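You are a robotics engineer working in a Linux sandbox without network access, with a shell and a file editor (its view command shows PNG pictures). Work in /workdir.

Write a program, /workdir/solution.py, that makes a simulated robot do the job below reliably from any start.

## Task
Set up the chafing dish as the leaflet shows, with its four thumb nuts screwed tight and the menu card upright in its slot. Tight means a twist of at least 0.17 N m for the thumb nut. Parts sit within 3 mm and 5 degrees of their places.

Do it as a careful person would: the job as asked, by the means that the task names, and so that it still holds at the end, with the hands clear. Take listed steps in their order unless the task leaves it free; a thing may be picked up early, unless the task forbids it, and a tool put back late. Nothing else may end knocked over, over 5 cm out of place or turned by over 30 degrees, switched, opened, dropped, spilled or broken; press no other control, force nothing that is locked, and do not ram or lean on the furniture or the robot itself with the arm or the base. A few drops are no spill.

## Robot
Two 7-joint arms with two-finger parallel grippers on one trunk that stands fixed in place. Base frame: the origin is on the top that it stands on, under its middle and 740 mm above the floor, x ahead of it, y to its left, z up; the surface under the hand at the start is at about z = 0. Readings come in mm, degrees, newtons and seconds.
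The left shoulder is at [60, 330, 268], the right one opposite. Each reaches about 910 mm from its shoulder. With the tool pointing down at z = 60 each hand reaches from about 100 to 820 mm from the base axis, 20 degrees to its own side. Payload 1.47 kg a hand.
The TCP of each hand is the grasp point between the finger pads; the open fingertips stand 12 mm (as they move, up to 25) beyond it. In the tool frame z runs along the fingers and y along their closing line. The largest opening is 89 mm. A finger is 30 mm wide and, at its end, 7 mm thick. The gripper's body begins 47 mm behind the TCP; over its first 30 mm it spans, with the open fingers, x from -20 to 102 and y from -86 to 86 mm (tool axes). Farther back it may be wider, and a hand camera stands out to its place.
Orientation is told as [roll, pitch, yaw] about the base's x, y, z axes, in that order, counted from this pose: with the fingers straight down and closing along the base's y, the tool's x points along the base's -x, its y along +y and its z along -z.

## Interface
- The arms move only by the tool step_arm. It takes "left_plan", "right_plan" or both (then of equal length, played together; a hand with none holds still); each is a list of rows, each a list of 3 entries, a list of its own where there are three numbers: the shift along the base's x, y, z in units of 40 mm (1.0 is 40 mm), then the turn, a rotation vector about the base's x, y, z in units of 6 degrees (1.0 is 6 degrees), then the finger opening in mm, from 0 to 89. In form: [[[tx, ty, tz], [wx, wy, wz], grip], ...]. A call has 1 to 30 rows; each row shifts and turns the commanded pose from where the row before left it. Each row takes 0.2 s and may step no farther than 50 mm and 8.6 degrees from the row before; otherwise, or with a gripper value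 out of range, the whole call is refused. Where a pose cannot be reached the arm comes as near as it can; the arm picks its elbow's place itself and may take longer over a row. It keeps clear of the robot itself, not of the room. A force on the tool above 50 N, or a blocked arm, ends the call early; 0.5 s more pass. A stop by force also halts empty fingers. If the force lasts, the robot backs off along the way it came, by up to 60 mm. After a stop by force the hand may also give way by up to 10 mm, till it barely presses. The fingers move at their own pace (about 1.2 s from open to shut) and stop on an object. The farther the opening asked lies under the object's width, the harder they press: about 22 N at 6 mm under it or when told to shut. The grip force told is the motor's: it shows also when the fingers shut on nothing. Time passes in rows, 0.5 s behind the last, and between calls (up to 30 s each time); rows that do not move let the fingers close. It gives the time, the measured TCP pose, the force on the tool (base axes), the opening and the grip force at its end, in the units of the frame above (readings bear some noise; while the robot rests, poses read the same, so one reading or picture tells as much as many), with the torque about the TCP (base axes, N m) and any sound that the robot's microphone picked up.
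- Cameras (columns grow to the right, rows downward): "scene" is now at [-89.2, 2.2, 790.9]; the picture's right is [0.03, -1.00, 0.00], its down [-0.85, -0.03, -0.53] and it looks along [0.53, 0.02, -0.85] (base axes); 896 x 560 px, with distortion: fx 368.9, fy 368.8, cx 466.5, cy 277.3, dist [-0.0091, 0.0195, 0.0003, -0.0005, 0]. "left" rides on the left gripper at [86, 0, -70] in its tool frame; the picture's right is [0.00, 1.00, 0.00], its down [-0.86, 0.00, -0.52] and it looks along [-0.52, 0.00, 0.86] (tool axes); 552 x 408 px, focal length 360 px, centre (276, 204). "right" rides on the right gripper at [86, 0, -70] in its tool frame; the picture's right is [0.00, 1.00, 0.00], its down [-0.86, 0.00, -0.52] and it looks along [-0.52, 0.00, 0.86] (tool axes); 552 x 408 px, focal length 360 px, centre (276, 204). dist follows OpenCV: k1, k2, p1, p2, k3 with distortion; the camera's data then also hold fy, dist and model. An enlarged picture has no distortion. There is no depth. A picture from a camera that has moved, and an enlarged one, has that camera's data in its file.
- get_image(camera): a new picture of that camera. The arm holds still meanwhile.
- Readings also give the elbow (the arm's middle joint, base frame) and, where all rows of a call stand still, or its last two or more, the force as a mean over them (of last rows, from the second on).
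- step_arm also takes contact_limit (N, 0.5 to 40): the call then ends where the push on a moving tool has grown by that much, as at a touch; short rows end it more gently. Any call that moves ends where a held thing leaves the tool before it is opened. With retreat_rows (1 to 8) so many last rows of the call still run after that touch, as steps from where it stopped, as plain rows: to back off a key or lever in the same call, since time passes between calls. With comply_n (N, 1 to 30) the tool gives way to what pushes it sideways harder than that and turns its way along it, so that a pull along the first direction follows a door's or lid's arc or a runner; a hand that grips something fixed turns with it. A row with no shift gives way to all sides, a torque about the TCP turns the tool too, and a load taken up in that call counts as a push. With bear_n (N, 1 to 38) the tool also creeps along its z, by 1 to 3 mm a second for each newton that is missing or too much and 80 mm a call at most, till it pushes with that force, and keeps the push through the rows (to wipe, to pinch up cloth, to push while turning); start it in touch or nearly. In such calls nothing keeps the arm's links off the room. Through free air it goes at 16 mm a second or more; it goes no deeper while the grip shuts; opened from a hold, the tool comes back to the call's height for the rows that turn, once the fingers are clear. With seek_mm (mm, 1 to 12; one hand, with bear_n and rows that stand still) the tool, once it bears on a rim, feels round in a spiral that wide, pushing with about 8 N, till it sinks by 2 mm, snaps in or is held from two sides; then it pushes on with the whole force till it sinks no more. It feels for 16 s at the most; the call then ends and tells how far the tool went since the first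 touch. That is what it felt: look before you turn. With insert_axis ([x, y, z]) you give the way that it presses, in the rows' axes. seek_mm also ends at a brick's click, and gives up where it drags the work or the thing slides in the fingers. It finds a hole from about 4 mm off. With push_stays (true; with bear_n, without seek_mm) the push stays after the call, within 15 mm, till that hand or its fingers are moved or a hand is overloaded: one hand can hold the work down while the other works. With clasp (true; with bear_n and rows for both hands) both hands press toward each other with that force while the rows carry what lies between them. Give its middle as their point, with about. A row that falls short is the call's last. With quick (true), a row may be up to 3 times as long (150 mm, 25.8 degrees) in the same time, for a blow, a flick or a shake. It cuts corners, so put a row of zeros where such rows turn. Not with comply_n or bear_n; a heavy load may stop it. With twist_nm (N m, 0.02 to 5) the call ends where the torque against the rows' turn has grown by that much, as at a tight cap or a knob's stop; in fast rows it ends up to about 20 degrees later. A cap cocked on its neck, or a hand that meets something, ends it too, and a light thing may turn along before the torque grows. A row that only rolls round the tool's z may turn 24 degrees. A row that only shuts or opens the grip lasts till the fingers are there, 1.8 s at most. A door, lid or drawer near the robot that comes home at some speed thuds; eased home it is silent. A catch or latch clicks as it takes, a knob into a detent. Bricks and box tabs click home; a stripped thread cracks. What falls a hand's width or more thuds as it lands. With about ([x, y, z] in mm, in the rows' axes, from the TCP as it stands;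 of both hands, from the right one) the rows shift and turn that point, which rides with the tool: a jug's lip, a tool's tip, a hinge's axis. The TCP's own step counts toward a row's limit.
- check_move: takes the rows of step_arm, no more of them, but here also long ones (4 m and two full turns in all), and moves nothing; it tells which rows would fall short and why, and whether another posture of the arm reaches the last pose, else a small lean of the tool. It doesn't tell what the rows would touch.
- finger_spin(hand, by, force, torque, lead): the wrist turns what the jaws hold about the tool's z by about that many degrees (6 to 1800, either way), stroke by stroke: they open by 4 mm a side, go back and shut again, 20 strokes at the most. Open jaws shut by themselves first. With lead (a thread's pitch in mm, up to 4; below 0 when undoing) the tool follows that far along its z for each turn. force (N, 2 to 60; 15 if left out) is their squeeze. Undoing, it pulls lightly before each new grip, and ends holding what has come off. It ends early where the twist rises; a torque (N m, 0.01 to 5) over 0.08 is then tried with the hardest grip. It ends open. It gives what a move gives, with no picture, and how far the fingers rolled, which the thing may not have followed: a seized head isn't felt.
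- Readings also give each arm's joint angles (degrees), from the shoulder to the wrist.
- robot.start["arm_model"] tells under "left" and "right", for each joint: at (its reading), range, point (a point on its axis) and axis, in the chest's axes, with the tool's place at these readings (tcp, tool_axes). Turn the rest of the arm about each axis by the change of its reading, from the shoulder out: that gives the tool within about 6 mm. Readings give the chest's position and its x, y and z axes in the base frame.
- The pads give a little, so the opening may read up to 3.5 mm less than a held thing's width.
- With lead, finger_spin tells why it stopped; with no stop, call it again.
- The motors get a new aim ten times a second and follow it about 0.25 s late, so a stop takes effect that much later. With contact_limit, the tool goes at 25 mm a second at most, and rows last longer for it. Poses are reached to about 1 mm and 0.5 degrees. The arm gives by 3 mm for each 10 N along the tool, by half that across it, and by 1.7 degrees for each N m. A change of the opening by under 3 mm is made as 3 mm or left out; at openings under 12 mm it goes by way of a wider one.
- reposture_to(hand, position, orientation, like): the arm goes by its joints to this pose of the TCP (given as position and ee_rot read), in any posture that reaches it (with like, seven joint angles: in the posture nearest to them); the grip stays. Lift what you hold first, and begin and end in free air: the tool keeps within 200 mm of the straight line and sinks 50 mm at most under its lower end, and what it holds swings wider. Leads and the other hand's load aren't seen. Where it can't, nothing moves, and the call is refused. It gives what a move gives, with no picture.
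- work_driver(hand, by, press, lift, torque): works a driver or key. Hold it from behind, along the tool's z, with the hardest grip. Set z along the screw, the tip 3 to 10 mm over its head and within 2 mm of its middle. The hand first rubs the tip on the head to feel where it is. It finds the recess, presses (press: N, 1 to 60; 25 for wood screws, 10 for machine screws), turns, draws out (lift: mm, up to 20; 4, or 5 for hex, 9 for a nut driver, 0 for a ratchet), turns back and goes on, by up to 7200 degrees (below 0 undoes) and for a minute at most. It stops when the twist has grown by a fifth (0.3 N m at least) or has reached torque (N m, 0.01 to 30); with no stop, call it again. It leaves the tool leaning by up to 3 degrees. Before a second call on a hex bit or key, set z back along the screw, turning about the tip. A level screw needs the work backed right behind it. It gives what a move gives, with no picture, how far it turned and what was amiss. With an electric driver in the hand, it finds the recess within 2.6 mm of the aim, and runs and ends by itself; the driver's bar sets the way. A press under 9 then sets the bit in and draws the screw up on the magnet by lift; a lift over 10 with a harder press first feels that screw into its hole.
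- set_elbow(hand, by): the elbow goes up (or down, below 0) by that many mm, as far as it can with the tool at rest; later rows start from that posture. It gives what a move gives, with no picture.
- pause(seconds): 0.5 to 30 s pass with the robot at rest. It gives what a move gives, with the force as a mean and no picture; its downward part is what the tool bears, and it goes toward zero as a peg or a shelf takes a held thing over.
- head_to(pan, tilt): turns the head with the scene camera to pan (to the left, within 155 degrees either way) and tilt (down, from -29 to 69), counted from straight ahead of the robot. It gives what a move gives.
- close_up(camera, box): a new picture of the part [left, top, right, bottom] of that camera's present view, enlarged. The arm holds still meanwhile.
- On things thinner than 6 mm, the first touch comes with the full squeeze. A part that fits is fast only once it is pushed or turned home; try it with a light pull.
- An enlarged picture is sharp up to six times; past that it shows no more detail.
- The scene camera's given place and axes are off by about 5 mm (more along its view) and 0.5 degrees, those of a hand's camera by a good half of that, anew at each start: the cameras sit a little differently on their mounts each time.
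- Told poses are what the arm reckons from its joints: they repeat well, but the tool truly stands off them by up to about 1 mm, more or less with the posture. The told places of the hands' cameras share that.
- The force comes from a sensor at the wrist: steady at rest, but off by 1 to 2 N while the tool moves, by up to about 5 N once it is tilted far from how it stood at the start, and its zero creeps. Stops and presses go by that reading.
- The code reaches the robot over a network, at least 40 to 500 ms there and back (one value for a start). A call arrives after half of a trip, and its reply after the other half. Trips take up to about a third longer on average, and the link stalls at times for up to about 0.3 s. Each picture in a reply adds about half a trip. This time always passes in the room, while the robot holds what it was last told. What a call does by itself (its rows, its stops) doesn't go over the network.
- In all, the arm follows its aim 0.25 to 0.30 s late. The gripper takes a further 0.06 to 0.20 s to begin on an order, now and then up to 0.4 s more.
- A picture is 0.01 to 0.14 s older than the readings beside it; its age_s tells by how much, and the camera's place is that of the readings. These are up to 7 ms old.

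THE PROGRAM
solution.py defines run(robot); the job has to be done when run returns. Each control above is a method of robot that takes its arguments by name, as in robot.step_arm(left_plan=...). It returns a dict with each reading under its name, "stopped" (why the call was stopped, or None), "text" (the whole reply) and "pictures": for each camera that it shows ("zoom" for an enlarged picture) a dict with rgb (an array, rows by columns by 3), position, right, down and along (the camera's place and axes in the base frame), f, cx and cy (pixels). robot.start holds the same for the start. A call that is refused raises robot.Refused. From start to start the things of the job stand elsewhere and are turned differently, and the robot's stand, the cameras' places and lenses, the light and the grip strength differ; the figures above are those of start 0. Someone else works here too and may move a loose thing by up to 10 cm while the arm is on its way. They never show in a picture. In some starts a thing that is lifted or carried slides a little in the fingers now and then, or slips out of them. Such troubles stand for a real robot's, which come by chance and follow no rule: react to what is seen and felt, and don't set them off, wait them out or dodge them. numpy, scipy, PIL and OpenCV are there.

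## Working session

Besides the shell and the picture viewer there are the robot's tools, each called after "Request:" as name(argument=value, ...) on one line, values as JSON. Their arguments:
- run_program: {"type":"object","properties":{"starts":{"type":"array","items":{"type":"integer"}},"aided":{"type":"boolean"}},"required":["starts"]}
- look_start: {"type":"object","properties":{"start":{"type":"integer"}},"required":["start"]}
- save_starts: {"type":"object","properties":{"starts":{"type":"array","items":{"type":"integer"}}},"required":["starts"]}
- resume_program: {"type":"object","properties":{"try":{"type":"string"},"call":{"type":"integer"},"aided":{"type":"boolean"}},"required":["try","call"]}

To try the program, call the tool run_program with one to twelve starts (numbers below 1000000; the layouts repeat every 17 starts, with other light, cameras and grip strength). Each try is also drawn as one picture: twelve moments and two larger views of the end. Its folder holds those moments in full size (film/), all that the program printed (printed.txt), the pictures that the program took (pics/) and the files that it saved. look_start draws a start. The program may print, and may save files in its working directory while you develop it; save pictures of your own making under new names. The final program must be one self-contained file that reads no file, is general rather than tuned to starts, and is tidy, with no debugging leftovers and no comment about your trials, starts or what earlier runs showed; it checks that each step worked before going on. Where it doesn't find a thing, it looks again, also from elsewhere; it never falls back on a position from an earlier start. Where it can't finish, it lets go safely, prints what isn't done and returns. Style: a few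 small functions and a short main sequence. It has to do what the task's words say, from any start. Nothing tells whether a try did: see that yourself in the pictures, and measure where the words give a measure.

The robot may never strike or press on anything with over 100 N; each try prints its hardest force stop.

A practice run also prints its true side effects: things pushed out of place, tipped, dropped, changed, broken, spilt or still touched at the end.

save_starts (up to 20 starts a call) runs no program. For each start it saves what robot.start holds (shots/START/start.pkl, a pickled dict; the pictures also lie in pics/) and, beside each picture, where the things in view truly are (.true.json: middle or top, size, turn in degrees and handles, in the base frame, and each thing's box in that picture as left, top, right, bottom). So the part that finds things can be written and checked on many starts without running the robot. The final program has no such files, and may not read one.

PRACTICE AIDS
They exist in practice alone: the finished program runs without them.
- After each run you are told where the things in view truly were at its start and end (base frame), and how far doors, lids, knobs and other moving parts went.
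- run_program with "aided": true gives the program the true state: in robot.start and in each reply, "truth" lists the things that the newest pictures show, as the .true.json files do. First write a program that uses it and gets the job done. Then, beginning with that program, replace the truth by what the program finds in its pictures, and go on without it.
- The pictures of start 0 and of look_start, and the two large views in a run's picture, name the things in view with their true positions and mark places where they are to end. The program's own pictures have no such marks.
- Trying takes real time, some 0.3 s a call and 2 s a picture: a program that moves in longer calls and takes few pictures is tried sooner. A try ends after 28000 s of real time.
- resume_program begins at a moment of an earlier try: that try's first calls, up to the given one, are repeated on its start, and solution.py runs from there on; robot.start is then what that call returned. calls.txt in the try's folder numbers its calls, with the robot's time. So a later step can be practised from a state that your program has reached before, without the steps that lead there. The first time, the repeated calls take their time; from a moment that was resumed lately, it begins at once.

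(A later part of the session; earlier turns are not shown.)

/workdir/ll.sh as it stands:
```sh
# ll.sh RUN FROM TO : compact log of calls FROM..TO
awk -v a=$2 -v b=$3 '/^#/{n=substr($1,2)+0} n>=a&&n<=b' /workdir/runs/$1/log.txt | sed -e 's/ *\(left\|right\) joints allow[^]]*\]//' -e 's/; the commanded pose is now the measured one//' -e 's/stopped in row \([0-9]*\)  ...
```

```bash
cd /workdir && W=230 sh ll.sh 026_start18 1 75 | grep -v "^#.* rep " | cut -c1-250; ls runs/026_start18/o | head -80 | tr '\n' ' '; cat mo.py
```

```text
#1 l=6x[ 0. 0. 185.1 0. 0. 0. ] g89  -> t1.9 [501.9 415.9 429.1] [0.0 0.0 0.0] F [0.1 0.1 -0.1] gap 88.8 0.0
#2 r=4x[ 0. 0. 138.5 0. 0. 0. ] g89  -> t3.4 [538.5 -33.6 429.0] [0.1 0.0 0.0] F [-0.3 -0.1 -0.8] gap 88.8 0.0
#3 head_to pan=0 tilt=52
#4 get_image camera=scene
#9 pic scene
 detect burner tray [ 30 1050 -600 680] ['(547.4 125.4 0.0|0.0 0.0 88.9)']
 detect leaflet [ 30 1050 -600 680] ['(294.8 3.9 0.0|0.0 0.0 77.1)']
 detect rack [ 30 1050 -600 680] ['(710.6 129.3 0.0|0.0 0.0 96.3)' '(672.0 122.7 0.0|0.0 0.0 110.0)']
 detect pan frame [ 30 1050 -600 680] ['(682.4 -233.0 0.0|0.0 0.0 90.5)' '(497.1 -195.5 0.0|0.0 0.0 88.5)']
 detect water pan [ 30 1050 -600 680] ['(472.4 -187.4 0.0|0.0 0.0 89.4)']
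 detect food dish [ 30 1050 -600 680] ['(405.1 547.9 0.0|0.0 0.0 5.7)' '(464.9 379.3 0.0|0.0 0.0 13.7)']
 detect dish lid [ 30 1050 -600 680] ['(573.7 559.4 0.0|0.0 0.0 11.5)' '(597.0 376.5 0.0|0.0 0.0 0.4)']
 detect fuel can [ 30 1050 -600 680] ['(755.9 467.0 0.0|0.0 0.0 -0.0)' '(715.5 558.4 0.0|0.0 0.0 -0.0)']
 detect thumb nut [ 30 1050 -600 680] ['(715.1 342.8 0.0|0.0 0.0 0.0)' '(663.9 155.9 0.0|0.0 0.0 0.0)' '(663.0 94.9 0.0|0.0 0.0 0.0)' '(765.1 333.2 0.0|0.0 0.0 0.0)']
#10 pic scene
 fit thumb nut 1 OK q0.66 n32 (711.8 342.1 -0.0|0.0 0.0 0.0) d [-3.29 -0.67 -0. ] [0. 0. 0.] err[-50.2 33.1 -0.5] yaw0.0 tilt0
#11 pic scene
 fit thumb nut 1 FAIL q0.31 n13 (661.7 153.9 -0.0|0.0 0.0 0.0) d [-2.19 -1.94 -0. ] [0. 0. 0.] err[-100.3 -155.1 -0.5] yaw0.0 tilt0
#12 pic scene
 fit thumb nut 1 OK q0.40 n12 (659.4 93.6 -0.0|0.0 -0.0 0.0) d [-3.52 -1.27 -0. ] [0. 0. 0.] err[-102.6 -215.4 -0.5] yaw0.0 tilt0
#13 pic scene
 fit thumb nut 1 OK q0.71 n32 (761.5 332.7 -0.0|0.0 -0.0 0.0) d [-3.63 -0.52 -0. ] [0. 0. 0.] err[-0.5 23.7 -0.5] yaw0.0 tilt0
#14 pic scene
 fit thumb nut 1 OK q0.71 n32 (765.5 396.5 -0.0|0.0 0.0 0.0) d [-3.98 -0.94 -0. ] [0. 0. 0.] err[ 78.5 -22.5 -0.5] yaw0.0 tilt0
#16 pic left
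 fit burner tray 1 OK q0.84 n163 (556.9 108.8 7.5|0.1 0.2 88.4) d [ 9.5 -16.59 7.54] [-0.21 0.08 -0.43] err[0.9 0.5 7.5] yaw0.4 tilt0
#18 pic left
 fit burner tray 1 OK q0.77 n78 (555.7 108.5 7.5|-0.1 -0.0 88.4) d [-1.21 -0.25 7.53] [ 0.02 -0.06 -0.07] err[-0.3 0.2 7.5] yaw0.4 tilt0
#21 pic left
 fit burner tray 1 OK q0.89 n171 (555.5 108.7 7.5|-0.2 -0.2 88.4) d [-0.23 0.14 7.47] [ 0.21 -0.2 0.06] err[-0.6 0.3 7.5] yaw0.4 tilt0
#23 pic left
 fit burner tray 1 OK q0.79 n78 (555.8 108.2 7.4|0.1 0.1 88.5) d [ 0.26 -0.45 7.38] [-0.08 0.11 0.12] err[-0.2 -0. 7.4] yaw0.5 tilt0
#28 pic right
 fit burner tray 1 OK q0.78 n178 (555.1 107.1 -8.0|-0.0 0.0 88.4) d [-0.92 -1.25 -7.98] [-0.02 -0. -0.2 ] err[-0.9 -1.2 -8. ] yaw0.4 tilt0
#32 pic right
 fit burner tray 1 OK q0.85 n92 (556.9 109.4 -8.0|0.1 0.2 88.4) d [ 1.79 2.28 -7.95] [-0.16 0.08 -0.04] err[ 0.9 1.1 -8. ] yaw0.4 tilt0
#34 pic right
 fit burner tray 1 OK q0.85 n178 (559.3 109.0 -7.9|-0.2 -0.0 88.3) d [ 2.41 -0.37 -7.92] [-0. -0.17 -0.09] err[ 3.2 0.6 -7.9] yaw0.3 tilt0
#37 pic right
 fit burner tray 1 OK q0.72 n82 (555.2 111.5 -7.2|0.1 -0.1 88.2) d [-4.07 2.48 -7.21] [ 0.13 0.06 -0.04] err[-0.8 3.1 -7.2] yaw0.2 tilt0
#39 pic scene
 fit rack 6 OK q0.59 n393 (717.2 138.0 -0.0|-0.0 0.0 96.8) d [ 6.61 8.66 -0. ] [-0. -0. 0.45] 
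 fit leaflet 1 OK q0.52 n96 (308.5 13.1 0.0|-0.0 -0.0 77.1) d [13.65 9.14 0. ] [ 0. -0. 0.02] 
#40 pic scene
 detect pan frame [ 30 1050 -600 680] ['(692.2 -224.7 0.0|0.0 0.0 90.7)' '(505.3 -187.5 0.0|0.0 0.0 88.8)']
 detect water pan [ 30 1050 -600 680] ['(481.9 -179.8 0.0|0.0 0.0 89.5)']
 detect food dish [ 30 1050 -600 680] ['(411.7 554.1 0.0|0.0 0.0 5.7)' '(471.4 385.5 0.0|0.0 0.0 13.7)']
 detect dish lid [ 30 1050 -600 680] ['(603.2 383.6 0.0|0.0 0.0 -179.5)' '(579.2 565.8 0.0|0.0 0.0 11.6)']
 detect fuel can [ 30 1050 -600 680] ['(759.9 473.3 0.0|0.0 0.0 -0.0)' '(719.9 564.7 0.0|0.0 0.0 -0.0)']
 detect thumb nut [ 30 1050 -600 680] ['(719.6 349.4 0.0|0.0 0.0 -0.0)' '(773.6 404.3 0.0|0.0 0.0 0.0)' '(694.0 452.2 0.0|0.0 0.0 -0.0)' '(769.7 340.1 0.0|0.0 0.0 0.0)']
#41 pic scene
 fit thumb nut 1 OK q0.69 n32 (716.0 348.9 -0.0|-0.0 0.0 -0.0) d [-3.62 -0.5 -0. ] [0. 0. 0.] err[-46. 39.9 -0.5] yaw-0.0 tilt0
#42 pic scene
 fit thumb nut 1 OK q0.66 n32 (769.7 403.4 -0.0|0.0 0.0 0.0) d [-3.96 -0.94 -0. ] [0. 0. 0.] err[ 82.7 -15.6 -0.5] yaw0.0 tilt0
#43 pic scene
 fit thumb nut 1 OK q0.71 n32 (690.0 450.8 -0.0|0.0 0.0 -0.0) d [-4.05 -1.36 -0. ] [0. 0. 0.] err[ 3. 31.8 -0.5] yaw-0.0 tilt0
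#44 pic scene
 fit thumb nut 1 OK q0.66 n32 (765.6 339.6 -0.0|0.0 0.0 0.0) d [-4.09 -0.48 -0. ] [0. 0. 0.] err[ 3.6 30.6 -0.5] yaw0.0 tilt0
== SAVED ready at call 44
== NO PLAN menu card (655.9 105.3 21.0|15.0 0.0 88.5) 0.1
== NO PLAN menu card (655.9 105.3 21.4|17.0 0.0 88.5) 0.1
== NO PLAN menu card (655.8 105.3 21.7|19.0 0.0 88.5) 0.1
#45 pic scene
== PLAN burner tray left 0 (0.0 0.0 35.6|0.0 0.0 90.0) [ 24. 19. 0. 107. 0. 53. 23.] 0.0
#47 l=1x[0 0 0 0 0 0] g86  -> t111.7 [556.7 108.8 136.5] [0.1 0.0 178.5] F [0.2 -0.1 0.0] gap 85.8 0.0
#48 pic left
 fit burner tray 1 OK q0.55 n88 (556.3 108.1 0.0|-0.0 0.0 88.7) d [0.21 0.14 0. ] [-0. -0. 0.27] err[ 0.3 -0.1 0. ] yaw0.7 tilt0
#49 l=4x[ -0.4 -0.7 -70.9 0.1 -0. 0.2] g70  -> t113.7 [556.7 107.9 65.3] [0.1 0.0 178.5] F [0.0 0.1 0.3] gap 69.9 0.0
#50 pic left
 fit burner tray 1 OK q0.53 n36 (554.1 107.9 0.0|-0.0 0.0 88.8) d [-2.24 -0.21 -0. ] [-0. -0. 0.05] err[-1.9 -0.3 0. ] yaw0.8 tilt0
#51 l=2x[ -2.6 0. -29.7 0.1 -0. 0.3] g70 contact_limit=6  -> t116.0 [552.9 108.0 35.2] [0.0 0.0 179.0] F [0.0 -0.1 0.1] gap 69.9 0.1
#52 l=1x[0 0 0 0 0 0] g0  -> t118.1 [555.2 108.5 36.4] [0.0 0.2 178.4] F [3.4 1.3 0.7] gap 58.5 24.5
#53 l=10x[-39.1 0.6 -0.8 0. 0.2 0.1] g0 contact_limit=35  -> t120.8 [517.1 110.0 34.7] [0.0 0.3 179.1] F [6.3 0.8 -0.2] gap 58.5 24.7
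#54 l=1x[0 0 0 0 0 0] g68  -> t122.6 [517.0 109.9 34.6] [0.0 0.3 179.1] F [0.1 -0.1 -0.3] gap 67.3 0.0
#55 l=4x[ 0. 0. 25. 0. 0. 0.] g68  -> t124.1 [514.5 108.7 59.0] [0.1 -0.1 179.1] F [0.3 0.0 0.0] gap 67.3 0.0
#56 l=4x[ 0. 0.1 75. 0. 0. 0. ] g68  -> t126.4 [514.7 108.0 134.2] [0.0 -0.2 179.1] F [0.1 -0.1 -0.1] gap 67.3 0.0
#57 pic left
 fit burner tray 1 OK q0.63 n86 (517.3 109.1 -0.0|-0.0 -0.0 89.4) d [ 0.03 -0.85 -0. ] [ 0. -0. 0.26] err[ 0.3 -1. 0. ] yaw0.4 tilt0
== SAVED can at call 58
#59 pic scene
== PLAN fuel can left 19 (-0.9 -0.9 40.9|0.0 12.0 -135.0) [-18. 43. 0. 73. -7. 54. 30.] 2.0
#61 l=1x[0 0 0 0 0 0] g88  -> t135.9 [719.0 564.0 141.6] [-0.1 12.0 -135.1] F [-0.1 0.0 0.0] gap 88.1 0.1
#62 pic left
 fit fuel can 1 FAIL q0.08 n63 (715.1 555.2 0.0|0.0 0.0 -0.0) d [-4.87 -9.53 0. ] [0. 0. 0.] err[-4.9 23.2 -1. ] yaw-0.0 tilt0
== PRINT Trying again: the fuel can is not where it should be
#64 pic scene
== PLACES fuel can lost [720. 565. 20.] [] truth [((720.0 532.0 21.0) 84.0 0) ((759.0 442.0 21.0) 99.0 0)]
#65 pic scene
#68 pic left
#70 pic left
#72 pic left
== MAKE fuel can [720. 565. 20.] 3 NONE truth ((720.0 532.0 21.0) 84.0 0)
#74 pic scene
 detect fuel can [590. 850. 435. 695.] ['(719.4 564.6 0.0|0.0 0.0 -0.0)']
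== PLAN fuel can left 19 (-1.1 -0.6 40.9|0.0 12.0 -150.0) [-19. 41. 0. 75. -3. 51. 13.] 1.9
0009.jpg 0009_detect.pkl 0010.jpg 0010_nut.pkl 0011.jpg 0011_nut.pkl 0012.jpg 0012_nut.pkl 0013.jpg 0013_nut.pkl 0014.jpg 0014_nut.pkl 0016.jpg 0016_tray.pkl 0018.jpg 0018_tray.pkl 0021.jpg 0021_tray.pkl 0023.jpg 0023_tray.pkl 0028.jpg 0028_tray.pkl 0032.jpg 0032_tray.pkl 0034.jpg 0034_tray.pkl 0037.jpg 0037_tray.pkl 0039.jpg 0039_leaflet.pkl 0039_rack.pkl 0040.jpg 0040_detect.pkl 0041.jpg 0041_nut.pkl 0042.jpg 0042_nut.pkl 0043.jpg 0043_nut.pkl 0044.jpg 0044_nut.pkl 0048.jpg 0048_tray.pkl 0050.jpg 0050_tray.pkl 0057.jpg 0057_tray.pkl 0062.jpg 0062_can.pkl 0064.jpg 0064_diff.pkl 0065.jpg 0065_make.pkl 0068.jpg 0070.jpg 0072.jpg 0074.jpg 0074_detect.pkl 0077.jpg 0077_can.pkl 0079.jpg 0079_diff.pkl 0080.jpg 0080_make.pkl 0083.jpg 0085.jpg 0087.jpg 0089.jpg 0089_detect.pkl 0092.jpg 0092_can.pkl 0094.jpg 0094_diff.pkl 0095.jpg 0095_make.pkl 0098.jpg 0100.jpg 0102.jpg 0104.jpg 0104_detect.pkl """mo.py RUN n1 n2 ... : montage of overlay pictures -> v/a.png"""
import sys,cv2,numpy as np,os
run=sys.argv[1]; ims=[]
for a in sys.argv[2:]:
    if '_' in a: run=a; continue
    im=cv2.imread(f'/workdir/runs/{run}/o/{int(a):04d}.jpg'); h=int(os.environ.get('H',408))
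    im=cv2.resize(im,(im.shape[1]*h//im.shape[0],h),interpolation=cv2.INTER_AREA); cv2.putText(im,a,(4,16),0,.6,(0,255,255),2); ims.append(im)
n=int(os.environ.get('N',2)); rows=[np.hstack(ims[i:i+n]) for i in range(0,len(ims),n)]; w=max(r.shape[1] for r in rows)
cv2.imwrite('/workdir/v/a.png',np.vstack([np.pad(r,((0,0),(0,w-r.shape[1]),(0,0))) for r in rows]))
```

```bash
cd /workdir && cat src/c_vision.py
```

```text
# ---------------------------------------------------------------- seeing

ON_TABLE = np.array([30, 30, 0.01, 0.01, 0.01, 15])
NEAR = np.array([3, 3, 0.01, 0.01, 0.01, 1])
STILL = NEAR / 3
ROUGH = np.array([30, 30, 4, 0.5, 0.5, 15])
ANY_WAY = np.array([15, 15, 15, 10, 10, 10])
FIXED = np.full(6, 1e-4)
QUALITY = attrgetter("quality")


def blocked(points, eye, solids):
    """Which points are hidden from the eye by these boxes."""
    if not solids:
        return np.zeros(len(points), bool)
    frames, half = np.array([s[0] for s in solids]), np.array([s[1] for s in solids])[..., None] - 0.6
    back = frames[:, :3, :3].transpose(0, 2, 1)
    start, ray = back @ (points.T - frames[:, :3, 3:]), back @ (eye - points).T + 1e-9
    a, b = (-half - start) / ray, (half - start) / ray
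    enter, leave = np.minimum(a, b).max(1), np.maximum(a, b).min(1)
    return ((enter < leave) & (enter > 0) & (enter < 1)).any(0)


class Picture:
    """An undistorted picture, as a grey and a yellowness channel, with its camera."""

    def __init__(self, data, mount=EYE, fingers=()):
        self.told = from_axes(data["right"], data["down"], data["along"], data["position"])
        self.pose = self.told @ mount
        self.f, self.centre = data["f"], np.array([data["cx"], data["cy"]])
        self.fingers = list(fingers)
        rgb = data["rgb"].astype("f")
        smooth = cv2.GaussianBlur(rgb, (0, 0), 1)
        warm, blue = smooth[..., :2].mean(2), smooth[..., 2]
        self.channels = np.array([rgb.mean(2), (warm - blue) / (warm + blue + 12)])
        self.size = np.array(rgb.shape[1::-1])

    def project(self, points):
        local = (points - self.pose[:3, 3]) @ self.pose[:3, :3]
        return local[..., :2] / np.maximum(local[..., 2:], 1) * self.f + self.centre

    def scale(self, points):
        """Pixels to the mm at these points."""
        return self.f / np.maximum((points - self.pose[:3, 3]) @ self.pose[:3, 2], 1)

    def sightline(self, pixel, levels):
        """The points at these levels that show at the pixel."""
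        ray = self.pose[:3, :3] @ np.r_[(pixel - self.centre) / self.f, 1]
        return self.pose[:3, 3] + np.outer((levels - self.pose[2, 3]) / ray[2], ray)

    def inside(self, pixels, rim=4):
        return ((pixels > rim) & (pixels < self.size - rim)).all(-1)

    def tint(self, part):
        """The yellowness of the picture where the part's middle is."""
        pixels = self.project((part.corners + 2 * part.corners.mean(0)) / 3).astype(int).clip(0, self.size - 1)
        return np.median(self.channels[YELLOW, pixels[:, 1], pixels[:, 0]])

    def edges(self, parts, solids=()):
        """The parts' unhidden edge samples: points, pixels, inward normals in the picture, signs, channels."""
        eye, samples = self.pose[:3, 3], []
        for part in parts:
            T, rows = part.pose, np.vstack(part.kind.edges or [np.zeros((0, 8))])
            rows = [rows[~blocked(apply(T, rows[:, :3]), eye, part.solids)]]
            for corners, count, sign, channel in part.kind.hulls:
                order = cv2.convexHull(self.project(apply(T, corners)).astype("f"), clockwise=True, returnPoints=False)
                rows.append(outline(corners[order.ravel()], count, sign, channel))
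            rows = np.vstack(rows)
            rows[:, :3], rows[:, 3:6] = apply(T, rows[:, :3]), rows[:, 3:6] @ T[:3, :3].T
            rows[:, 6] *= np.where((T[2, 3] > 6) & (rows[:, 7] == GREY), 0.25, 1)
            others = [solid for other in parts if other is not part for solid in other.solids]
            samples.append(rows[~blocked(rows[:, :3], eye, self.fingers + list(solids) + others)])
        rows = np.vstack(samples)
        pixels = self.project(rows[:, :3])
        along = self.project(rows[:, :3] + rows[:, 3:6]) - pixels
        normals = along[:, ::-1] * [1, -1] / (norm(along, axis=1)[:, None] + 1e-9)
        return rows[:, :3], pixels, normals, rows[:, 6], rows[:, 7].astype(int)

    def match(self, parts, reach, solids):
        """For each edge sample in view: how far (mm) along its normal the picture shows an edge, if at all."""
        sample = self.edges(parts, solids)
        points, pixels, normals, signs, channels = [a[self.inside(sample[1])] for a in sample]
        if not len(points):
            return points, normals, np.zeros(0), np.zeros(0, bool)
        scale = self.scale(points)
        span = np.clip(reach * scale, 2, 45)[:, None]
        steps = np.arange(-int(span.max() + 3), int(span.max() + 3) + 0.1, 0.5)
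        sideways = normals[:, ::-1] * [-1, 1]
        profile = np.zeros((len(points), len(steps)))
        for aside, channel in product((-3, -1.5, 0, 1.5, 3), set(channels)):
            grid = (pixels + aside * sideways - 0.5)[:, None] + steps[:, None] * normals[:, None]
            values = cv2.remap(self.channels[channel], grid.astype("f"), None, cv2.INTER_LINEAR,
                               borderMode=cv2.BORDER_REPLICATE)
            profile += values * (channels == channel)[:, None] / 5
        slope = 2 * gaussian_filter1d(profile, 1.6, axis=1, order=1)
        slope = slope * signs[:, None] + abs(slope) * (1 - abs(signs[:, None]))
        strength = slope / np.where(channels[:, None] == GREY, 0.03 * (profile + 25), 0.008)
        peak = (slope >= np.roll(slope, 1, 1)) & (slope >= np.roll(slope, -1, 1)) & (abs(steps) <= span)
        merit = peak * (strength > 1) * np.sqrt(np.maximum(slope, 0)) * np.exp(-(steps / span) ** 2)
        i, k = np.arange(len(points)), merit.argmax(1).clip(1, len(steps) - 2)
        before, at, after = slope[i, k - 1], slope[i, k], slope[i, k + 1]
        offset = steps[k] + 0.25 * (before - after) / np.minimum(before - 2 * at + after, -1e-9)
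        return points, normals, offset / scale, merit[i, k] > 0

    def direction_maps(self, slack):
        """Edge strength within `slack` pixels, for each channel: 16 directions, then 16 of either sign."""
        maps = []
        for image, floor in ((np.log(self.channels[GREY] + 15), 0.035), (self.channels[YELLOW], 0.02)):
            gy, gx = np.gradient(cv2.GaussianBlur(image, (0, 0), max(0.8, slack / 3)))
            size = np.hypot(gx, gy) + 1e-9
            weight = size ** 2 / (size ** 2 + (floor / max(1, slack / 3)) ** 2)
            kernel = np.ones((2 * round(slack) + 1,) * 2, "u1")
            signed = []
            for a in np.arange(16) * np.pi / 8:
                facing = ((gx * float(np.cos(a)) + gy * float(np.sin(a))) / size - 0.7).clip(0) / 0.3
                near = cv2.dilate((255 * facing * weight).astype("u1"), kernel)
                signed.append(cv2.blur(near, kernel.shape))
            maps += signed + [np.maximum(signed[k], signed[k - 8]) for k in range(16)]
        maps = np.array(maps)
        maps[:, [0, -1]] = maps[:, :, [0, -1]] = 60
        return maps


@dataclass
class Fit:
    move: np.ndarray
    quality: float                                  # the share of the edge samples in view that the pictures show
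    count: int
    mount: np.ndarray


def fit(parts, pictures, spread=ON_TABLE, axes=None, solids=(), reach=6, mount_spread=FIXED):
    """The move, of about `spread` along and about `axes`, that lays the parts' edges on the pictures' edges."""
    axes = pose(*parts[0].pose[:3, 3]) if axes is None else axes
    move, mount = EYE, inv(pictures[0].told) @ pictures[0].pose
    prior, x = 1.0 / np.r_[spread, mount_spread] ** 2, np.zeros(12)
    if not parts[0].kind.period and lean(parts[0].pose) < 45:
        prior[5] = 1e6
    for span in np.geomspace(reach, 1, 7):
        rows, misses, hits, ways = [], [], [], []
        for picture in pictures:
            points, normals, offset, found = picture.match([p.moved(move) for p in parts], span, solids)
            hits.append(found & (abs(offset) < np.maximum(0.7, 1.1 / picture.scale(points))))
            seen = apply(inv(picture.pose), points)
            pull = np.c_[normals, -(normals * seen[:, :2]).sum(1) / seen[:, 2]]
            push = pull @ picture.pose[:3, :3].T @ axes[:3, :3]
            arm = apply(inv(axes), points) - x[:3]
            ways.append(push[:, :2] / (norm(push[:, :2], axis=1)[:, None] + 1e-9))
            rows.append(np.c_[push, np.radians(np.cross(arm, push)), -pull, -np.radians(np.cross(seen, pull))][found])
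            misses.append(offset[found])
        J, miss, step = np.vstack(rows), np.concatenate(misses), np.zeros(12)
        for softness in (1, 0.5, 0.3, 0.3):
            weight = 2 / (1 + ((miss - J @ step) / (softness * span)) ** 2) ** 2
            step = np.linalg.solve(J.T * weight @ J + np.diag(prior), J.T @ (weight * miss) - prior * x)
        x += step
        move = axes @ from_twist(x[:6]) @ inv(axes)
        if mount_spread is not FIXED:
            for picture in pictures:
                picture.pose = picture.told @ mount @ from_twist(x[6:])
    hits, ways = np.concatenate(hits), np.vstack(ways)
    worst = np.linalg.eigvals(np.linalg.solve(ways.T @ ways + 3 * np.eye(2), ways.T * hits @ ways + 1.2 * np.eye(2))).real
    return Fit(move, min(hits.sum() / (len(hits) + 3), 1.6 * worst.min()), len(hits), mount @ from_twist(x[6:]))


def likeness(picture, maps, parts, shifts):
    """How well the picture's edges suit the parts, for each of the shifts."""
    points, _, normals, signs, channels = [a[::1 + len(a) // 80] for a in picture.edges(parts)]
    way = np.round(np.arctan2(normals[:, 1], normals[:, 0]) * 8 / np.pi + 8 * (signs < 0)).astype(int) % 16
    seen, moves = apply(inv(picture.pose), points).astype("f"), (shifts @ picture.pose[:3, :3]).astype("f")
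    x, y, z = seen.T[:, None] + moves.T[..., None]
    u, v = [(a / z.clip(1) * picture.f + int(centre)).clip(0, int(size) - 1).astype(int)
            for a, centre, size in zip((x, y), picture.centre, picture.size)]
    return maps[32 * channels + 16 * (abs(signs) < 1) + way, v, u].sum(1) / (len(points) + 3)


def search(parts, picture, area, count=4):
    """The likeliest places for a group of parts, given at the origin, within area = (x0, x1, y0, y1)."""
    kind = parts[0].kind
    step = np.clip(kind.size / 25, 2, 10)
    middle = np.array([np.mean(area[:2]), np.mean(area[2:]), 0])
    maps = picture.direction_maps(np.clip(0.6 * step * picture.scale(middle), 1, 9))
    period = kind.period if lean(parts[0].pose) < 1 else 360
    tile = np.arange(-15, 16) * step
    shifts = np.array(list(product(tile, tile, [0])))
    found, best = [], []
    for x, y in product(*[np.arange(low + tile[-1], high + tile[-1], 31 * step) for low, high in (area[:2], area[2:])]):
        if picture.inside(picture.project(apply(pose(x, y), tile[-1] * oblong(2, 2, 0))), -60).any():
            for yaw in np.arange(0, period or 1, np.degrees(2 * step / kind.size)):
                score = likeness(picture, maps, [part.moved(pose(x, y, 0, yaw)) for part in parts], shifts)
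                found += [(score[i], x + shifts[i, 0], y + shifts[i, 1], yaw) for i in np.argsort(score)[:-40:-1]]
    for _, x, y, yaw in sorted(found, reverse=True)[:3000]:
        if len(best) < count and all(np.hypot(x - a, y - b) > step + 10 or 4 < abs(yaw - c) < period - 4
                                     for a, b, c in best):
            best.append((x, y, yaw))
    return [pose(x, y, 0, yaw) for x, y, yaw in best]


def attitudes(kind):
    """Turns that cover the ways in which a fallen part may lie."""
    step = np.clip(1500 / kind.span, 8, 20)
    for tilt in np.linspace(0, kind.topples, round(kind.topples / step) + 1):
        spins = kind.period if kind.topples < 90 or not tilt else 0
        for towards in np.linspace(0, 360, int(360 * np.sin(np.radians(tilt)) / step) + 1, endpoint=False):
            for spin in np.arange(0, spins or 1, step):
                yield pose(yaw=towards, pitch=tilt) @ pose(yaw=spin)


def search_anyhow(kind, pictures, point, count=16):
    """The likeliest poses of a part that lies anyhow on the first picture's line of sight to the point."""
    first, step, centred = pictures[0], max(2.2, kind.span / 30), pose(*-kind.box[0])
    along = first.sightline(first.project(point), np.arange(5, 190, 0.8 * step)) - point
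    across = step * np.array(list(product(range(-10, 11), repeat=2))) @ first.pose[:3, :2].T
    maps = [picture.direction_maps(np.clip(0.8 * step * picture.scale(point), 1, 12)) for picture in pictures]
    found, best = [], []
    for turn in attitudes(kind):
        part = Part(kind, pose(*point) @ turn @ centred)
        shifts = (across[np.argsort(likeness(first, maps[0], [part], across))[-10:], None] + along).reshape(-1, 3)
        score = sum(likeness(picture, one, [part], shifts) for picture, one in zip(pictures, maps))
        score *= part.corners[:, 2].min() + shifts[:, 2] > -1.5 * step
        found.append((score.max(), shifted(part.pose, *shifts[score.argmax()])))
    for _, T in sorted(found, key=lambda pair: -pair[0])[:20 * count]:
        corners = Part(kind, T).corners
        if len(best) < count and all(abs(corners - Part(kind, other).corners).max() > 2.5 * step for other in best):
            best.append(T)
    return best


def differences(before, after):
    """Where two pictures from the same place differ."""
    grey = np.log((after.channels[GREY] + 20) / (before.channels[GREY] + 20))
    change = abs(grey - np.median(grey)) + 2 * abs(after.channels[YELLOW] - before.channels[YELLOW])
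    return cv2.GaussianBlur(change, (0, 0), 1.5) > 0.2
```

```bash
cd /workdir && N=1 H=560 python mo.py 026_start18 39
```

```text
(no output)
```

View /workdir/v/a.png

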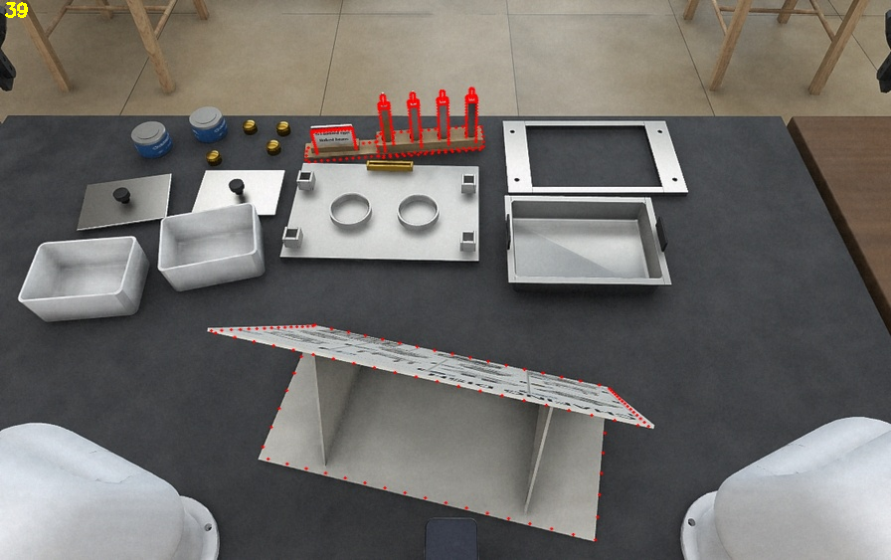

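```bash
cd /workdir && W=200 sh ll.sh 026_start58 224 256 | cut -c1-220; N=2 H=400 python mo.py 026_start58 245 246 $(ls runs/026_start58/o | grep -E '^02(4[7-9]|5[0-4]).jpg' | sed 's/.jpg//' | head -2)
```

```text
#224 rep left [26 -16 -45 105 -11 85 0]  -> t303.9 [441.2 523.4 370.0] [0.1 1.4 -162.8] F [-0.3 0.0 -0.1] gap 50.2 0.1
== SAVED frame at call 224
#225 pic scene
== PLAN pan frame right 110 (132.2 47.6 28.5|-0.0 24.0 90.0) [ 31. 44. -40. 86. 57. 54. -78.] 1.4
#226 rep right [27 14 -41 95 24 69 -39]  -> t307.2 [622.0 -378.0 287.6] [-7.6 11.5 -161.9] F [0.5 0.4 0.2] gap 88.8 0.0
#227 rep right [31 44 -40 86 57 54 -78]  -> t309.6 [739.9 -262.3 128.4] [0.1 23.8 -132.7] F [0.2 0.3 0.2] gap 88.8 0.0
#228 r=1x[0 0 0 0 0 0] g72  -> t311.7 [740.1 -261.0 128.3] [0.1 23.8 -132.7] F [0.2 0.0 0.1] gap 71.0 0.1
#229 pic right
 fit pan frame 1 OK q0.87 n131 (873.2 -316.7 0.0|0.0 -0.0 137.5) d [ 3.4 -1.24 0. ] [-0. 0. 0.14] err[-0.8 0.3 0. ] yaw0.5 tilt0
#230 r=4x[ 3.5 -1.3 -78.5 0.2 -0.1 0.2] g56  -> t313.3 [744.0 -262.4 50.1] [-0.1 24.3 -132.6] F [-0.1 -0.2 0.5] gap 56.1 0.0
#231 pic right
 fit pan frame 1 OK q0.95 n71 (873.2 -317.2 -0.0|0.0 0.0 137.3) d [-0.03 -0.49 -0. ] [-0. -0. -0.12] err[-0.8 -0.2 -0. ] yaw0.3 tilt0
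#232 r=2x[ -0.3 -0.2 -21.6 -0.3 0.1 -0.1] g56 contact_limit=6  -> t315.0 [743.1 -262.3 28.2] [0.2 24.0 -132.4] F [0.0 0.0 0.5] gap 56.1 0.0
#233 r=1x[0 0 0 0 0 0] g0  -> t316.5 [743.2 -262.0 28.4] [0.2 24.0 -132.4] F [0.0 -0.2 0.6] gap 41.2 28.0
#234 pic right
 fit pan frame 1 OK q0.79 n49 (873.2 -317.2 0.0|0.0 0.0 137.4) d [0.01 0.04 0.01] [-0.01 -0. 0.06] err[-0.8 -0.2 0. ] yaw0.4 tilt0
#235 r=3x[ 0. 0. 35. 0. 0. 0.] g0 contact_limit=30  -> t318.7 [743.0 -262.4 63.8] [-0.1 23.9 -132.6] F [-0.1 -0.4 -3.2] gap 41.2 27.9
#236 rep right [44 43 -46 95 92 30 -116]  -> t320.4 [776.2 -235.6 165.6] [31.8 34.8 -111.3] F [0.1 0.7 -3.0] gap 41.2 27.7
#237 rep right [62 38 -60 104 125 13 -150]  -> t322.2 [742.5 -262.3 245.5] [56.6 29.5 -105.4] F [0.2 0.3 -3.1] gap 41.2 27.8
#238 rep right [63 16 -61 104 126 35 -150]  -> t324.1 [739.0 -186.8 423.4] [78.0 57.7 -69.8] F [0.2 0.1 -2.8] gap 41.2 28.2
#239 rep right [63 2 -48 114 81 49 -106]  -> t326.6 [599.6 -49.8 369.6] [5.5 65.5 -106.2] F [0.3 0.2 -2.9] gap 41.2 28.3
#240 rep right [63 -13 -36 124 36 62 -61]  -> t328.4 [413.2 -27.2 306.3] [-24.2 32.3 -115.2] F [-0.2 0.0 -2.9] gap 41.2 27.9
#241 rep right [64 -27 -24 134 -9 75 -16]  -> t331.0 [329.1 -131.7 263.9] [-3.7 -2.8 -119.2] F [0.1 -0.1 -3.1] gap 41.2 27.8
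#242 rep right [64 -42 -12 144 -53 89 29]  -> t333.0 [371.2 -246.4 336.4] [45.4 9.7 -142.4] F [0.1 0.0 0.3] gap 0.0 17.4 stopped (right hand): the held thing left the tool
#243 r=6x[0 0 0 0 0 0] g0  -> t334.8 [371.1 -246.3 336.0] [45.4 9.6 -142.4] F [0.1 0.0 0.3] gap 0.0 17.6
== PRINT Trying again: the pan frame has slipped
#244 rep right [26 -16 -45 105 -11 85 0]  -> t336.5 [442.1 -524.5 370.1] [-0.2 1.6 162.7] F [-0.5 -0.4 0.5] gap 0.0 17.7
#245 pic scene
== PLACES pan frame lost [ 464. -334. 6.] [[371 -348 90]] truth [((525.0 -541.0 6.0) 100.0 0)]
#246 pic scene
#247 rep right [27 -23 -32 109 -16 96 65]  -> t339.2 [403.6 -440.3 384.7] [6.4 1.9 112.7] F [0.1 -0.3 0.6] gap 0.0 17.3
#248 rep right [31 -30 -20 112 -22 107 130]  -> t341.3 [348.0 -387.4 407.1] [-0.1 15.8 59.9] F [0.3 -0.1 0.9] gap 0.0 16.7
#249 pic right
#250 rep right [32 -36 -20 119 -27 90 74]  -> t343.5 [394.6 -387.4 407.2] [-0.1 16.1 120.2] F [-0.1 0.0 0.3] gap 0.0 17.5
#251 pic right
#252 rep right [26 -35 -19 120 -12 87 9]  -> t345.8 [392.4 -346.6 399.8] [0.0 7.4 -179.4] F [0.1 0.0 0.5] gap 0.0 17.9
#253 rep right [24 -35 -20 120 1 84 -53]  -> t347.9 [394.0 -308.1 407.2] [0.1 16.2 -119.9] F [0.3 -0.2 0.3] gap 0.0 17.3
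#254 pic right
#255 rep right [26 -16 -45 105 -11 85 0]  -> t350.1 [441.6 -523.9 370.0] [-0.5 1.6 162.6] F [0.1 0.0 0.6] gap 0.0 17.6
== MAKE pan frame [ 371. -348. 90.] 3 NONE truth ((525.0 -541.0 6.0) 100.0 0)
#256 pic scene
```

View /workdir/v/a.png

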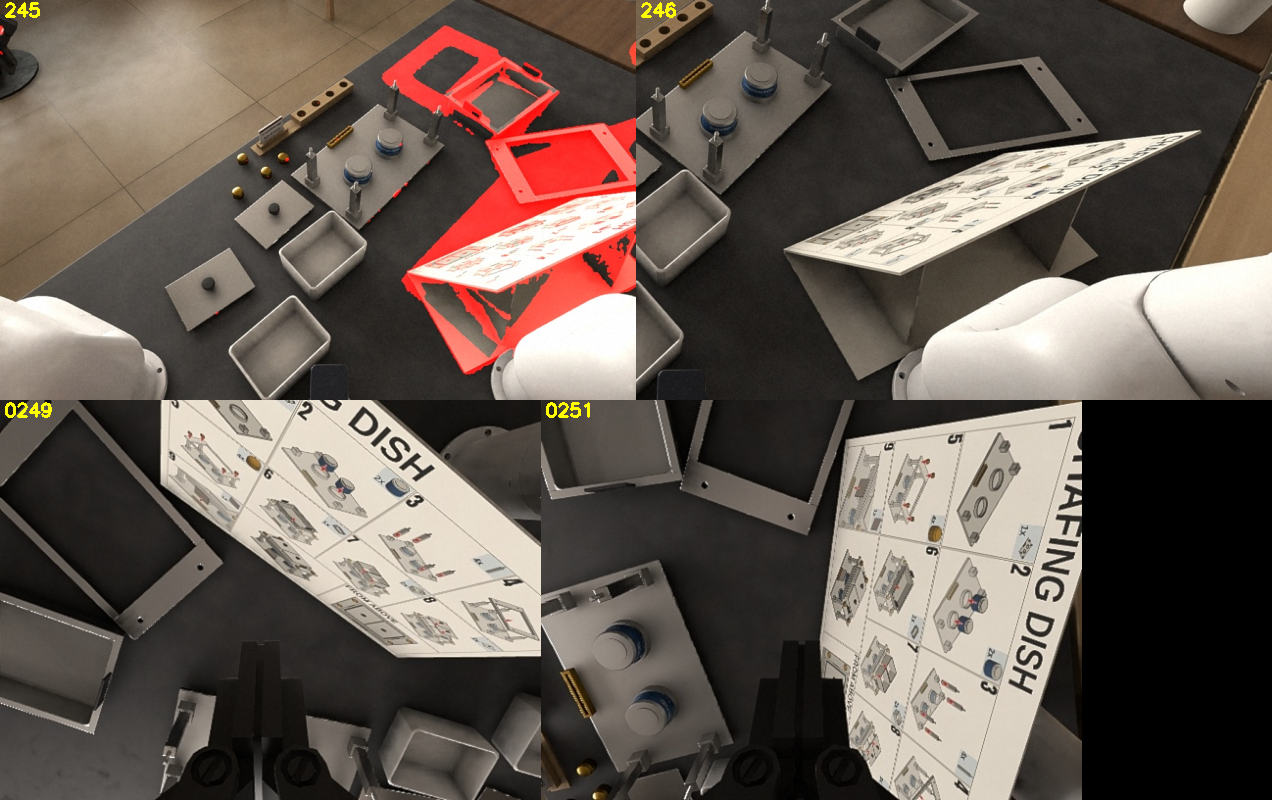

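```bash
cd /workdir && cat asm.py sv.py; ls shots; ls runs/*/s/ready.pkl; cat aid.py | head -70
```

```text
"""offline: a cell with the kit at its true places, built up to a step"""
import dev,pickle
from prog import *
from tv import truth
np.set_printoptions(precision=1,suppress=True,linewidth=200)
class R:
    Refused=Exception
    start={'pictures':{'scene':None},**{f'{h}_joint angles':PARKED for h in SIDES}}
def true_part(t):
    k=dev.KINDS[t['name'].replace('square ','')]
    T=pose(t['centre'][0],t['centre'][1],t['foot_top_z'][0],t['yaw'])
    return Part(k,T@pose(y=11) if k is TRAY else T)
def built(i,until):
    cell=Cell(R()); cell.parts=[true_part(t) for t in truth(i)]
    card=cell.of(CARD)[0]; cell.parts.append(Part(RACK,levelled(card.pose@pose(-95))))
    while len(cell.of(NUT))<4: cell.parts.append(Part(NUT,cell.of(NUT)[0].pose@pose(40)))
    for seats in steps(cell):
        if seats[0].kind is until: return cell,seats
        for s,p in zip(seats,cell.of(seats[0].kind)): p.pose,p.base=s.pose,s.base
    return cell,None
"""offline survey test: sv.py RUNDIR..."""
import sys,json,glob,time,pickle,re
from prog import *
import prog as P
from tv import truth
np.set_printoptions(precision=2,suppress=True,linewidth=200)
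class R:
    Refused=Exception
    start={'pictures':{'scene':None},**{f'{h}_joint angles':PARKED for h in SIDES}}
def pic_of(run):
    f=sorted(glob.glob(f'runs/{run}/pics/*_zoom.json'))[0]; d=json.load(open(f)); d['rgb']=cv2.imread(f[:-4]+'png')[:,:,::-1]
    cell=Cell(R()); return cell,Picture(d,EYE,[s for a in cell.arms for s in a.solids]),d
def draw(im,pic,parts,col,solids=()):
    for u,v in pic.edges(parts,solids)[1]:
        if abs(u)<5000 and abs(v)<5000: cv2.circle(im,(int((u-.5)*16),int((v-.5)*16)),14,col,-1,cv2.LINE_AA,4)
def test(run):
    cell,pic,d=pic_of(run); t=time.process_time(); survey(cell,pic,WORK_AREA); t=time.process_time()-t
    tr=truth(int(run.split('start')[1].split('_')[0])); out=[]
    for k,n in KIT.items():
        if len(cell.of(k))!=n: out.append(f'MISSING {k.name}')
    for p in cell.parts:
        c=(p.corners.min(0)+p.corners.max(0))/2
        e=min([norm(c[:2]-a['centre'][:2]) for a in tr if a['name'].endswith(p.kind.name)] or [-1])
        if e>25 and p.kind is not NUT: out.append(f'OFF {p.kind.name} {e:.0f}')
    im=d['rgb'][:,:,::-1].copy(); draw(im,pic,cell.parts,(0,255,0)); cv2.imwrite(f'v/{run}.jpg',im)
    return f'{run} {t:.0f}s {out}'
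if __name__=='__main__':
    from multiprocessing import Pool
    for r in Pool(2).imap(test,sys.argv[1:]): print(r,flush=True)
0
1
10
11
12
13
14
15
16
2
3
4
5
6
7
8
9
runs/010_start0/s/ready.pkl
runs/010_start5/s/ready.pkl
runs/013_start0/s/ready.pkl
runs/013_start3/s/ready.pkl
runs/013_start5/s/ready.pkl
runs/019_start0/s/ready.pkl
runs/019_start10/s/ready.pkl
runs/019_start4/s/ready.pkl
runs/019_start6/s/ready.pkl
runs/019_start7/s/ready.pkl
runs/019_start8/s/ready.pkl
runs/019_start9/s/ready.pkl
runs/026_start18/s/ready.pkl
runs/026_start56/s/ready.pkl
runs/026_start57/s/ready.pkl
runs/026_start58/s/ready.pkl
"""experiments with the true state"""
from exp import *
def truth_parts(cell,box=None):
    r=cell.call('close_up',camera='scene',box=box or [200,100,800,475])
    return r['truth']
def true_part(t):
    k=dev.KINDS[t['name'].replace('square ','')]
    T=pose(t['centre'][0],t['centre'][1],t['foot_top_z'][0],t['yaw'])
    if k is TRAY: T=T@pose(y=11)
    return Part(k,T)
def quick_ready(robot):
    cell=Cell(robot)
    for arm in cell.arms: arm.slide(shifted(arm.tool, z=430 - arm.tool[2, 3]), pace=35)
    for arm in cell.arms: arm.park()
    cell.call("head_to", pan=0, tilt=52)
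    cell.head = cell.call("get_image", camera="scene")["pictures"]["scene"]
    cell.parts=[true_part(t) for t in truth_parts(cell) if t['name'].replace('square ','') in dev.KINDS and t['name']!='leaflet']
    return cell
def seen(arm,name):
    r=arm.order('close_up',camera=arm.name,box=[0,0,552,408])
    return next((t for t in r['truth'] if t['name']==name),None)
def true_grab(cell,part,name,holds=None,g=0,arms=None,tilts=TILTS):
    if holds: part.kind.holds=holds
    ts=[true_part(t) for t in truth_parts(cell) if t['name'].endswith(name)]
    if ts: part.pose=min(ts,key=lambda p:distance(p.pose,part.pose)).pose
    plan=plan_move(cell,[part],part.pose,tilts); arm=plan.arm; w=plan.hold.width
    arm.travel(plan.joints); arm.stay(gap=w+16)
    for h in (60,60,0):
        r=arm.order('close_up',camera=arm.name,box=[0,0,552,408])
        new=min([true_part(t) for t in r['truth'] if t['name'].endswith(name)],key=lambda p:distance(p.pose,part.pose)).pose
        d=heading((inv(part.pose)@new)[:3,0]); per=part.kind.period
        part.pose=new@pose(yaw=-d if not per else -per*round(d/per))
        arm.slide(shifted(part.pose@plan.grasp,z=h),**({} if h else dict(contact_limit=6)))
    arm.stay(gap=g); return arm,arm.tool[2,3],w
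def drop_off(arm,z0,w,held=True):
    if held: arm.slide(shifted(arm.tool,z=z0+1-arm.tool[2,3]),pace=10)
    arm.stay(gap=w+16); arm.slide(shifted(arm.tool,z=200-arm.tool[2,3]),pace=30); arm.park()
```

```bash
cd /workdir && W=200 sh ll.sh 026_start57 234 274 | cut -c1-200 | grep -v "^#[0-9]* pic"
```

```text
== PLAN pan frame right 87 (132.2 47.6 28.5|-0.0 24.0 90.0) [ 24. 39. -20. 87. 40. 42. -61.] 1.1
#235 rep right [23 12 -31 96 15 63 -31]  -> t351.5 [637.3 -353.0 297.8] [-2.1 12.8 -161.9] F [0.0 -0.3 -0.3] gap 88.7 0.2
#236 rep right [24 39 -20 87 40 42 -61]  -> t352.9 [740.6 -195.2 128.6] [0.0 23.7 -136.3] F [-0.4 -0.2 -0.2] gap 88.7 0.0
#237 r=1x[0 0 0 0 0 0] g72  -> t354.3 [740.9 -195.1 128.0] [0.0 23.8 -136.4] F [-0.5 -0.2 -0.3] gap 70.9 0.0
 fit pan frame 1 OK q0.91 n126 (869.1 -259.1 0.0|0.0 0.0 133.5) d [ 2.83 -0.42 0. ] [-0. 0. 0.03] err[-0.9 0.9 0. ] yaw0.5 tilt0
#239 r=4x[ 2.7 -0.9 -78.2 0.1 -0.1 -0.1] g56  -> t356.1 [743.6 -196.3 50.4] [-0.1 24.3 -136.4] F [-0.7 -0.2 -0.3] gap 56.0 0.0
 fit pan frame 1 OK q0.96 n66 (869.2 -259.2 -0.0|0.0 0.0 133.7) d [ 0.13 -0.04 -0. ] [-0. -0. 0.16] err[-0.8 0.8 -0. ] yaw0.7 tilt0
#241 r=2x[ -0.1 -0.1 -21.9 -0.3 0.2 0. ] g56 contact_limit=6  -> t358.0 [743.5 -196.0 27.7] [0.3 24.0 -136.3] F [-0.4 -0.2 -0.3] gap 56.0 0.1
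#242 r=1x[0 0 0 0 0 0] g0  -> t360.0 [743.2 -196.0 27.7] [0.2 23.9 -136.4] F [-1.2 -0.1 0.2] gap 40.9 27.5
 fit pan frame 1 OK q0.79 n50 (869.1 -259.7 0.0|0.0 0.0 133.5) d [-0.19 -0.53 0.01] [-0. -0. -0.15] err[-0.9 0.3 0. ] yaw0.5 tilt0
#244 r=3x[ 0. 0. 35. 0. 0. 0.] g0 contact_limit=30  -> t363.2 [743.8 -196.4 63.5] [0.0 23.8 -136.5] F [-0.5 -0.1 -4.0] gap 41.2 28.1
#245 rep right [19 42 -13 87 41 38 -63]  -> t365.1 [741.9 -186.6 93.5] [-1.4 25.0 -135.9] F [-0.6 -0.3 -3.9] gap 41.2 27.7
#246 rep right [22 37 -15 92 -5 34 -24]  -> t366.9 [737.0 -240.5 117.7] [19.3 10.2 -139.0] F [-0.2 -0.1 -4.1] gap 41.2 28.3
#247 rep right [25 32 -17 96 -51 31 16]  -> t369.4 [751.9 -259.5 172.1] [43.5 11.9 -137.2] F [-0.2 -0.2 -4.0] gap 41.2 28.4
#248 rep right [28 27 -18 101 -98 27 56]  -> t371.2 [759.5 -235.8 222.6] [63.2 20.9 -123.0] F [-0.6 -0.6 -3.5] gap 41.2 27.6
#249 rep right [31 23 -20 105 -144 23 95]  -> t373.1 [743.9 -197.1 246.0] [72.7 26.7 -101.9] F [-0.6 -0.2 -4.1] gap 41.2 27.8
#250 rep right [68 -18 0 156 -94 66 73]  -> t375.3 [379.4 -59.9 246.5] [72.9 26.6 -100.7] F [-0.5 -0.1 -4.0] gap 41.2 28.0
#251 rep right [53 -27 1 153 -45 54 33]  -> t378.0 [349.1 -120.6 205.2] [34.3 11.5 -128.3] F [-0.3 -0.4 -4.0] gap 41.2 27.3
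#252 rep right [40 -36 0 151 3 42 -7]  -> t379.9 [349.1 -80.2 269.4] [-0.3 24.0 -135.4] F [-0.4 -0.2 -3.9] gap 41.6 27.5
#253 rep right [40 -24 0 151 3 30 -7]  -> t381.0 [378.5 -59.3 220.7] [0.1 24.1 -135.6] F [-0.3 -0.2 -3.8] gap 41.6 27.6
 fit burner tray 7 OK q0.56 n169 (506.2 -121.3 0.0|-0.0 -0.0 134.5) d [ 0.18 0.27 -0. ] [ 0. -0. 0.32] err[-0. 0.5 0. ] yaw0.5 tilt0
 load pan frame OK q0.73 n61 q0.46 n80 (499.9 -125.0 167.2|14.4 -3.3 133.4) d [ -5.4 -3.9 -25.7] [-7.8 12.7 -0.5] err[-1.8 -1.2 -1. ] yaw0.4 tilt18 vs15
#257 r=5x[ -4.2 -3.8 -35.9 7.7 -12.6 0.7] g0 contact_limit=8  -> t385.5 [375.8 -63.4 185.1] [4.3 37.9 -133.1] F [-0.5 -0.2 -3.6] gap 41.6 27.9
 fit burner tray 7 OK q0.55 n134 (505.7 -121.6 0.0|-0.0 -0.0 134.6) d [-0.42 -0.31 0. ] [ 0. -0. 0.06] err[-0.4 0.2 0. ] yaw0.6 tilt0
 load pan frame OK q0.86 n83 q0.71 n165 (505.7 -124.7 147.0|12.1 0.4 133.6) d [-1.2 -2. -3.7] [-8.4 8. -0.6] err[ 0.6 1.2 -0.2] yaw0.6 tilt12 vs12
#261 r=5x[ -5.9 -4.4 -19.7 8.7 -8.4 1.1] g0 contact_limit=8  -> t388.5 [370.0 -68.4 166.1] [6.2 50.4 -130.3] F [-0.7 -0.5 -2.2] gap 41.2 28.4
#262 r=1x[-0.1 0.3 1.5 0.2 0.5 -0.2] g0  -> t389.5 [369.7 -67.7 168.2] [4.9 50.2 -131.4] F [-0.7 -0.3 -2.2] gap 41.2 27.8
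#263 r=1x[ 0.1 -0.1 0.3 -0. 0.1 -0.1] g0  -> t390.4 [369.7 -67.7 168.0] [4.9 50.2 -131.4] F [-0.7 -0.3 -2.1] gap 41.2 28.5
#264 r=1x[ 0.1 -0.1 0.3 -0. 0.1 -0.1] g0  -> t391.3 [369.9 -68.1 168.5] [4.4 49.9 -132.3] F [-0.5 -0.3 -2.2] gap 41.2 27.2
#265 r=1x[-0. 0.1 -0.3 -0. -0.1 0.2] g0  -> t392.2 [369.9 -68.1 168.1] [4.5 49.9 -131.8] F [-0.7 -0.4 -2.3] gap 41.2 27.9
== LEANT on something up to 5 N
#266 r=11x[ 0. 0. -32.3 0. 0. 0. ] g0 contact_limit=6  -> t394.0 [370.4 -68.3 160.2] [4.9 50.1 -131.6] F [-0.7 -0.4 0.0] gap 41.2 27.7 the right forearm leant on something up to 5 N STOP5 touch; the c
#267 r=9x[ 0. 0. -25.1 0. 0. 0. ] g0 contact_limit=6  -> t395.3 [370.4 -68.3 160.1] [4.9 50.1 -131.8] F [-0.8 -0.4 0.5] gap 41.2 27.4 STOP3 touch; the commanded pose now lies on the row's line as far 
== LEANT on something up to 32 N
#268 r=10x[0 0 0 0 0 0] g0 bear_n=8 seek_mm=3 insert_axis=[0 0 -1]  -> t400.0 [372.6 -66.6 139.0] [1.5 52.7 -134.2] F [-1.2 -0.3 -1.5] gap 41.2 27.6 the right tool went since the first touch: [1.9 1.7
== LEANT on something up to 13 N
#269 r=1x[ 0. 0. -1.4 0. 0. 0. ] g0 contact_limit=6  -> t400.9 [372.8 -66.4 139.0] [1.4 52.7 -134.3] F [-1.7 -0.5 1.4] gap 41.2 27.8 the right wrist leant on something up to 13 N stops so far: 1
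== LEANT on something up to 13 N
#270 r=1x[0 0 0 0 0 0] g50  -> t402.2 [373.1 -66.1 138.3] [1.4 52.8 -134.2] F [-0.9 -0.3 -0.5] gap 50.4 0.1 the right wrist leant on something up to 13 N stops so far: 1
== LEANT on something up to 8 N
#271 r=4x[-0.3 0.3 25. 0. 0. 0. ] g50  -> t403.7 [371.4 -65.9 161.9] [1.4 52.7 -134.2] F [-0.7 -0.3 -0.7] gap 50.4 0.0 the right wrist leant on something up to 8 N stops so far: 1
#272 r=4x[-0.8 0.8 75. 0. 0. 0. ] g50  -> t405.9 [370.5 -64.2 236.3] [1.5 52.8 -134.2] F [-0.9 -0.1 -0.4] gap 50.4 0.1 stops so far: 1
 fit burner tray 7 OK q0.52 n198 (505.2 -120.7 0.0|-0.0 -0.0 134.5) d [-0.51 0.82 -0. ] [-0. -0. -0.06] err[-0.9 1. 0. ] yaw0.5 tilt0
 fit pan frame 1 OK q0.70 n308 (507.0 -120.3 112.2|0.1 0.1 134.6) d [1.8 0.44 0.22] [-0.14 -0.03 0.1 ] err[0. 0.7 0.2] yaw0.6 tilt0
== DONE pan frame call 274 t 405.9
```

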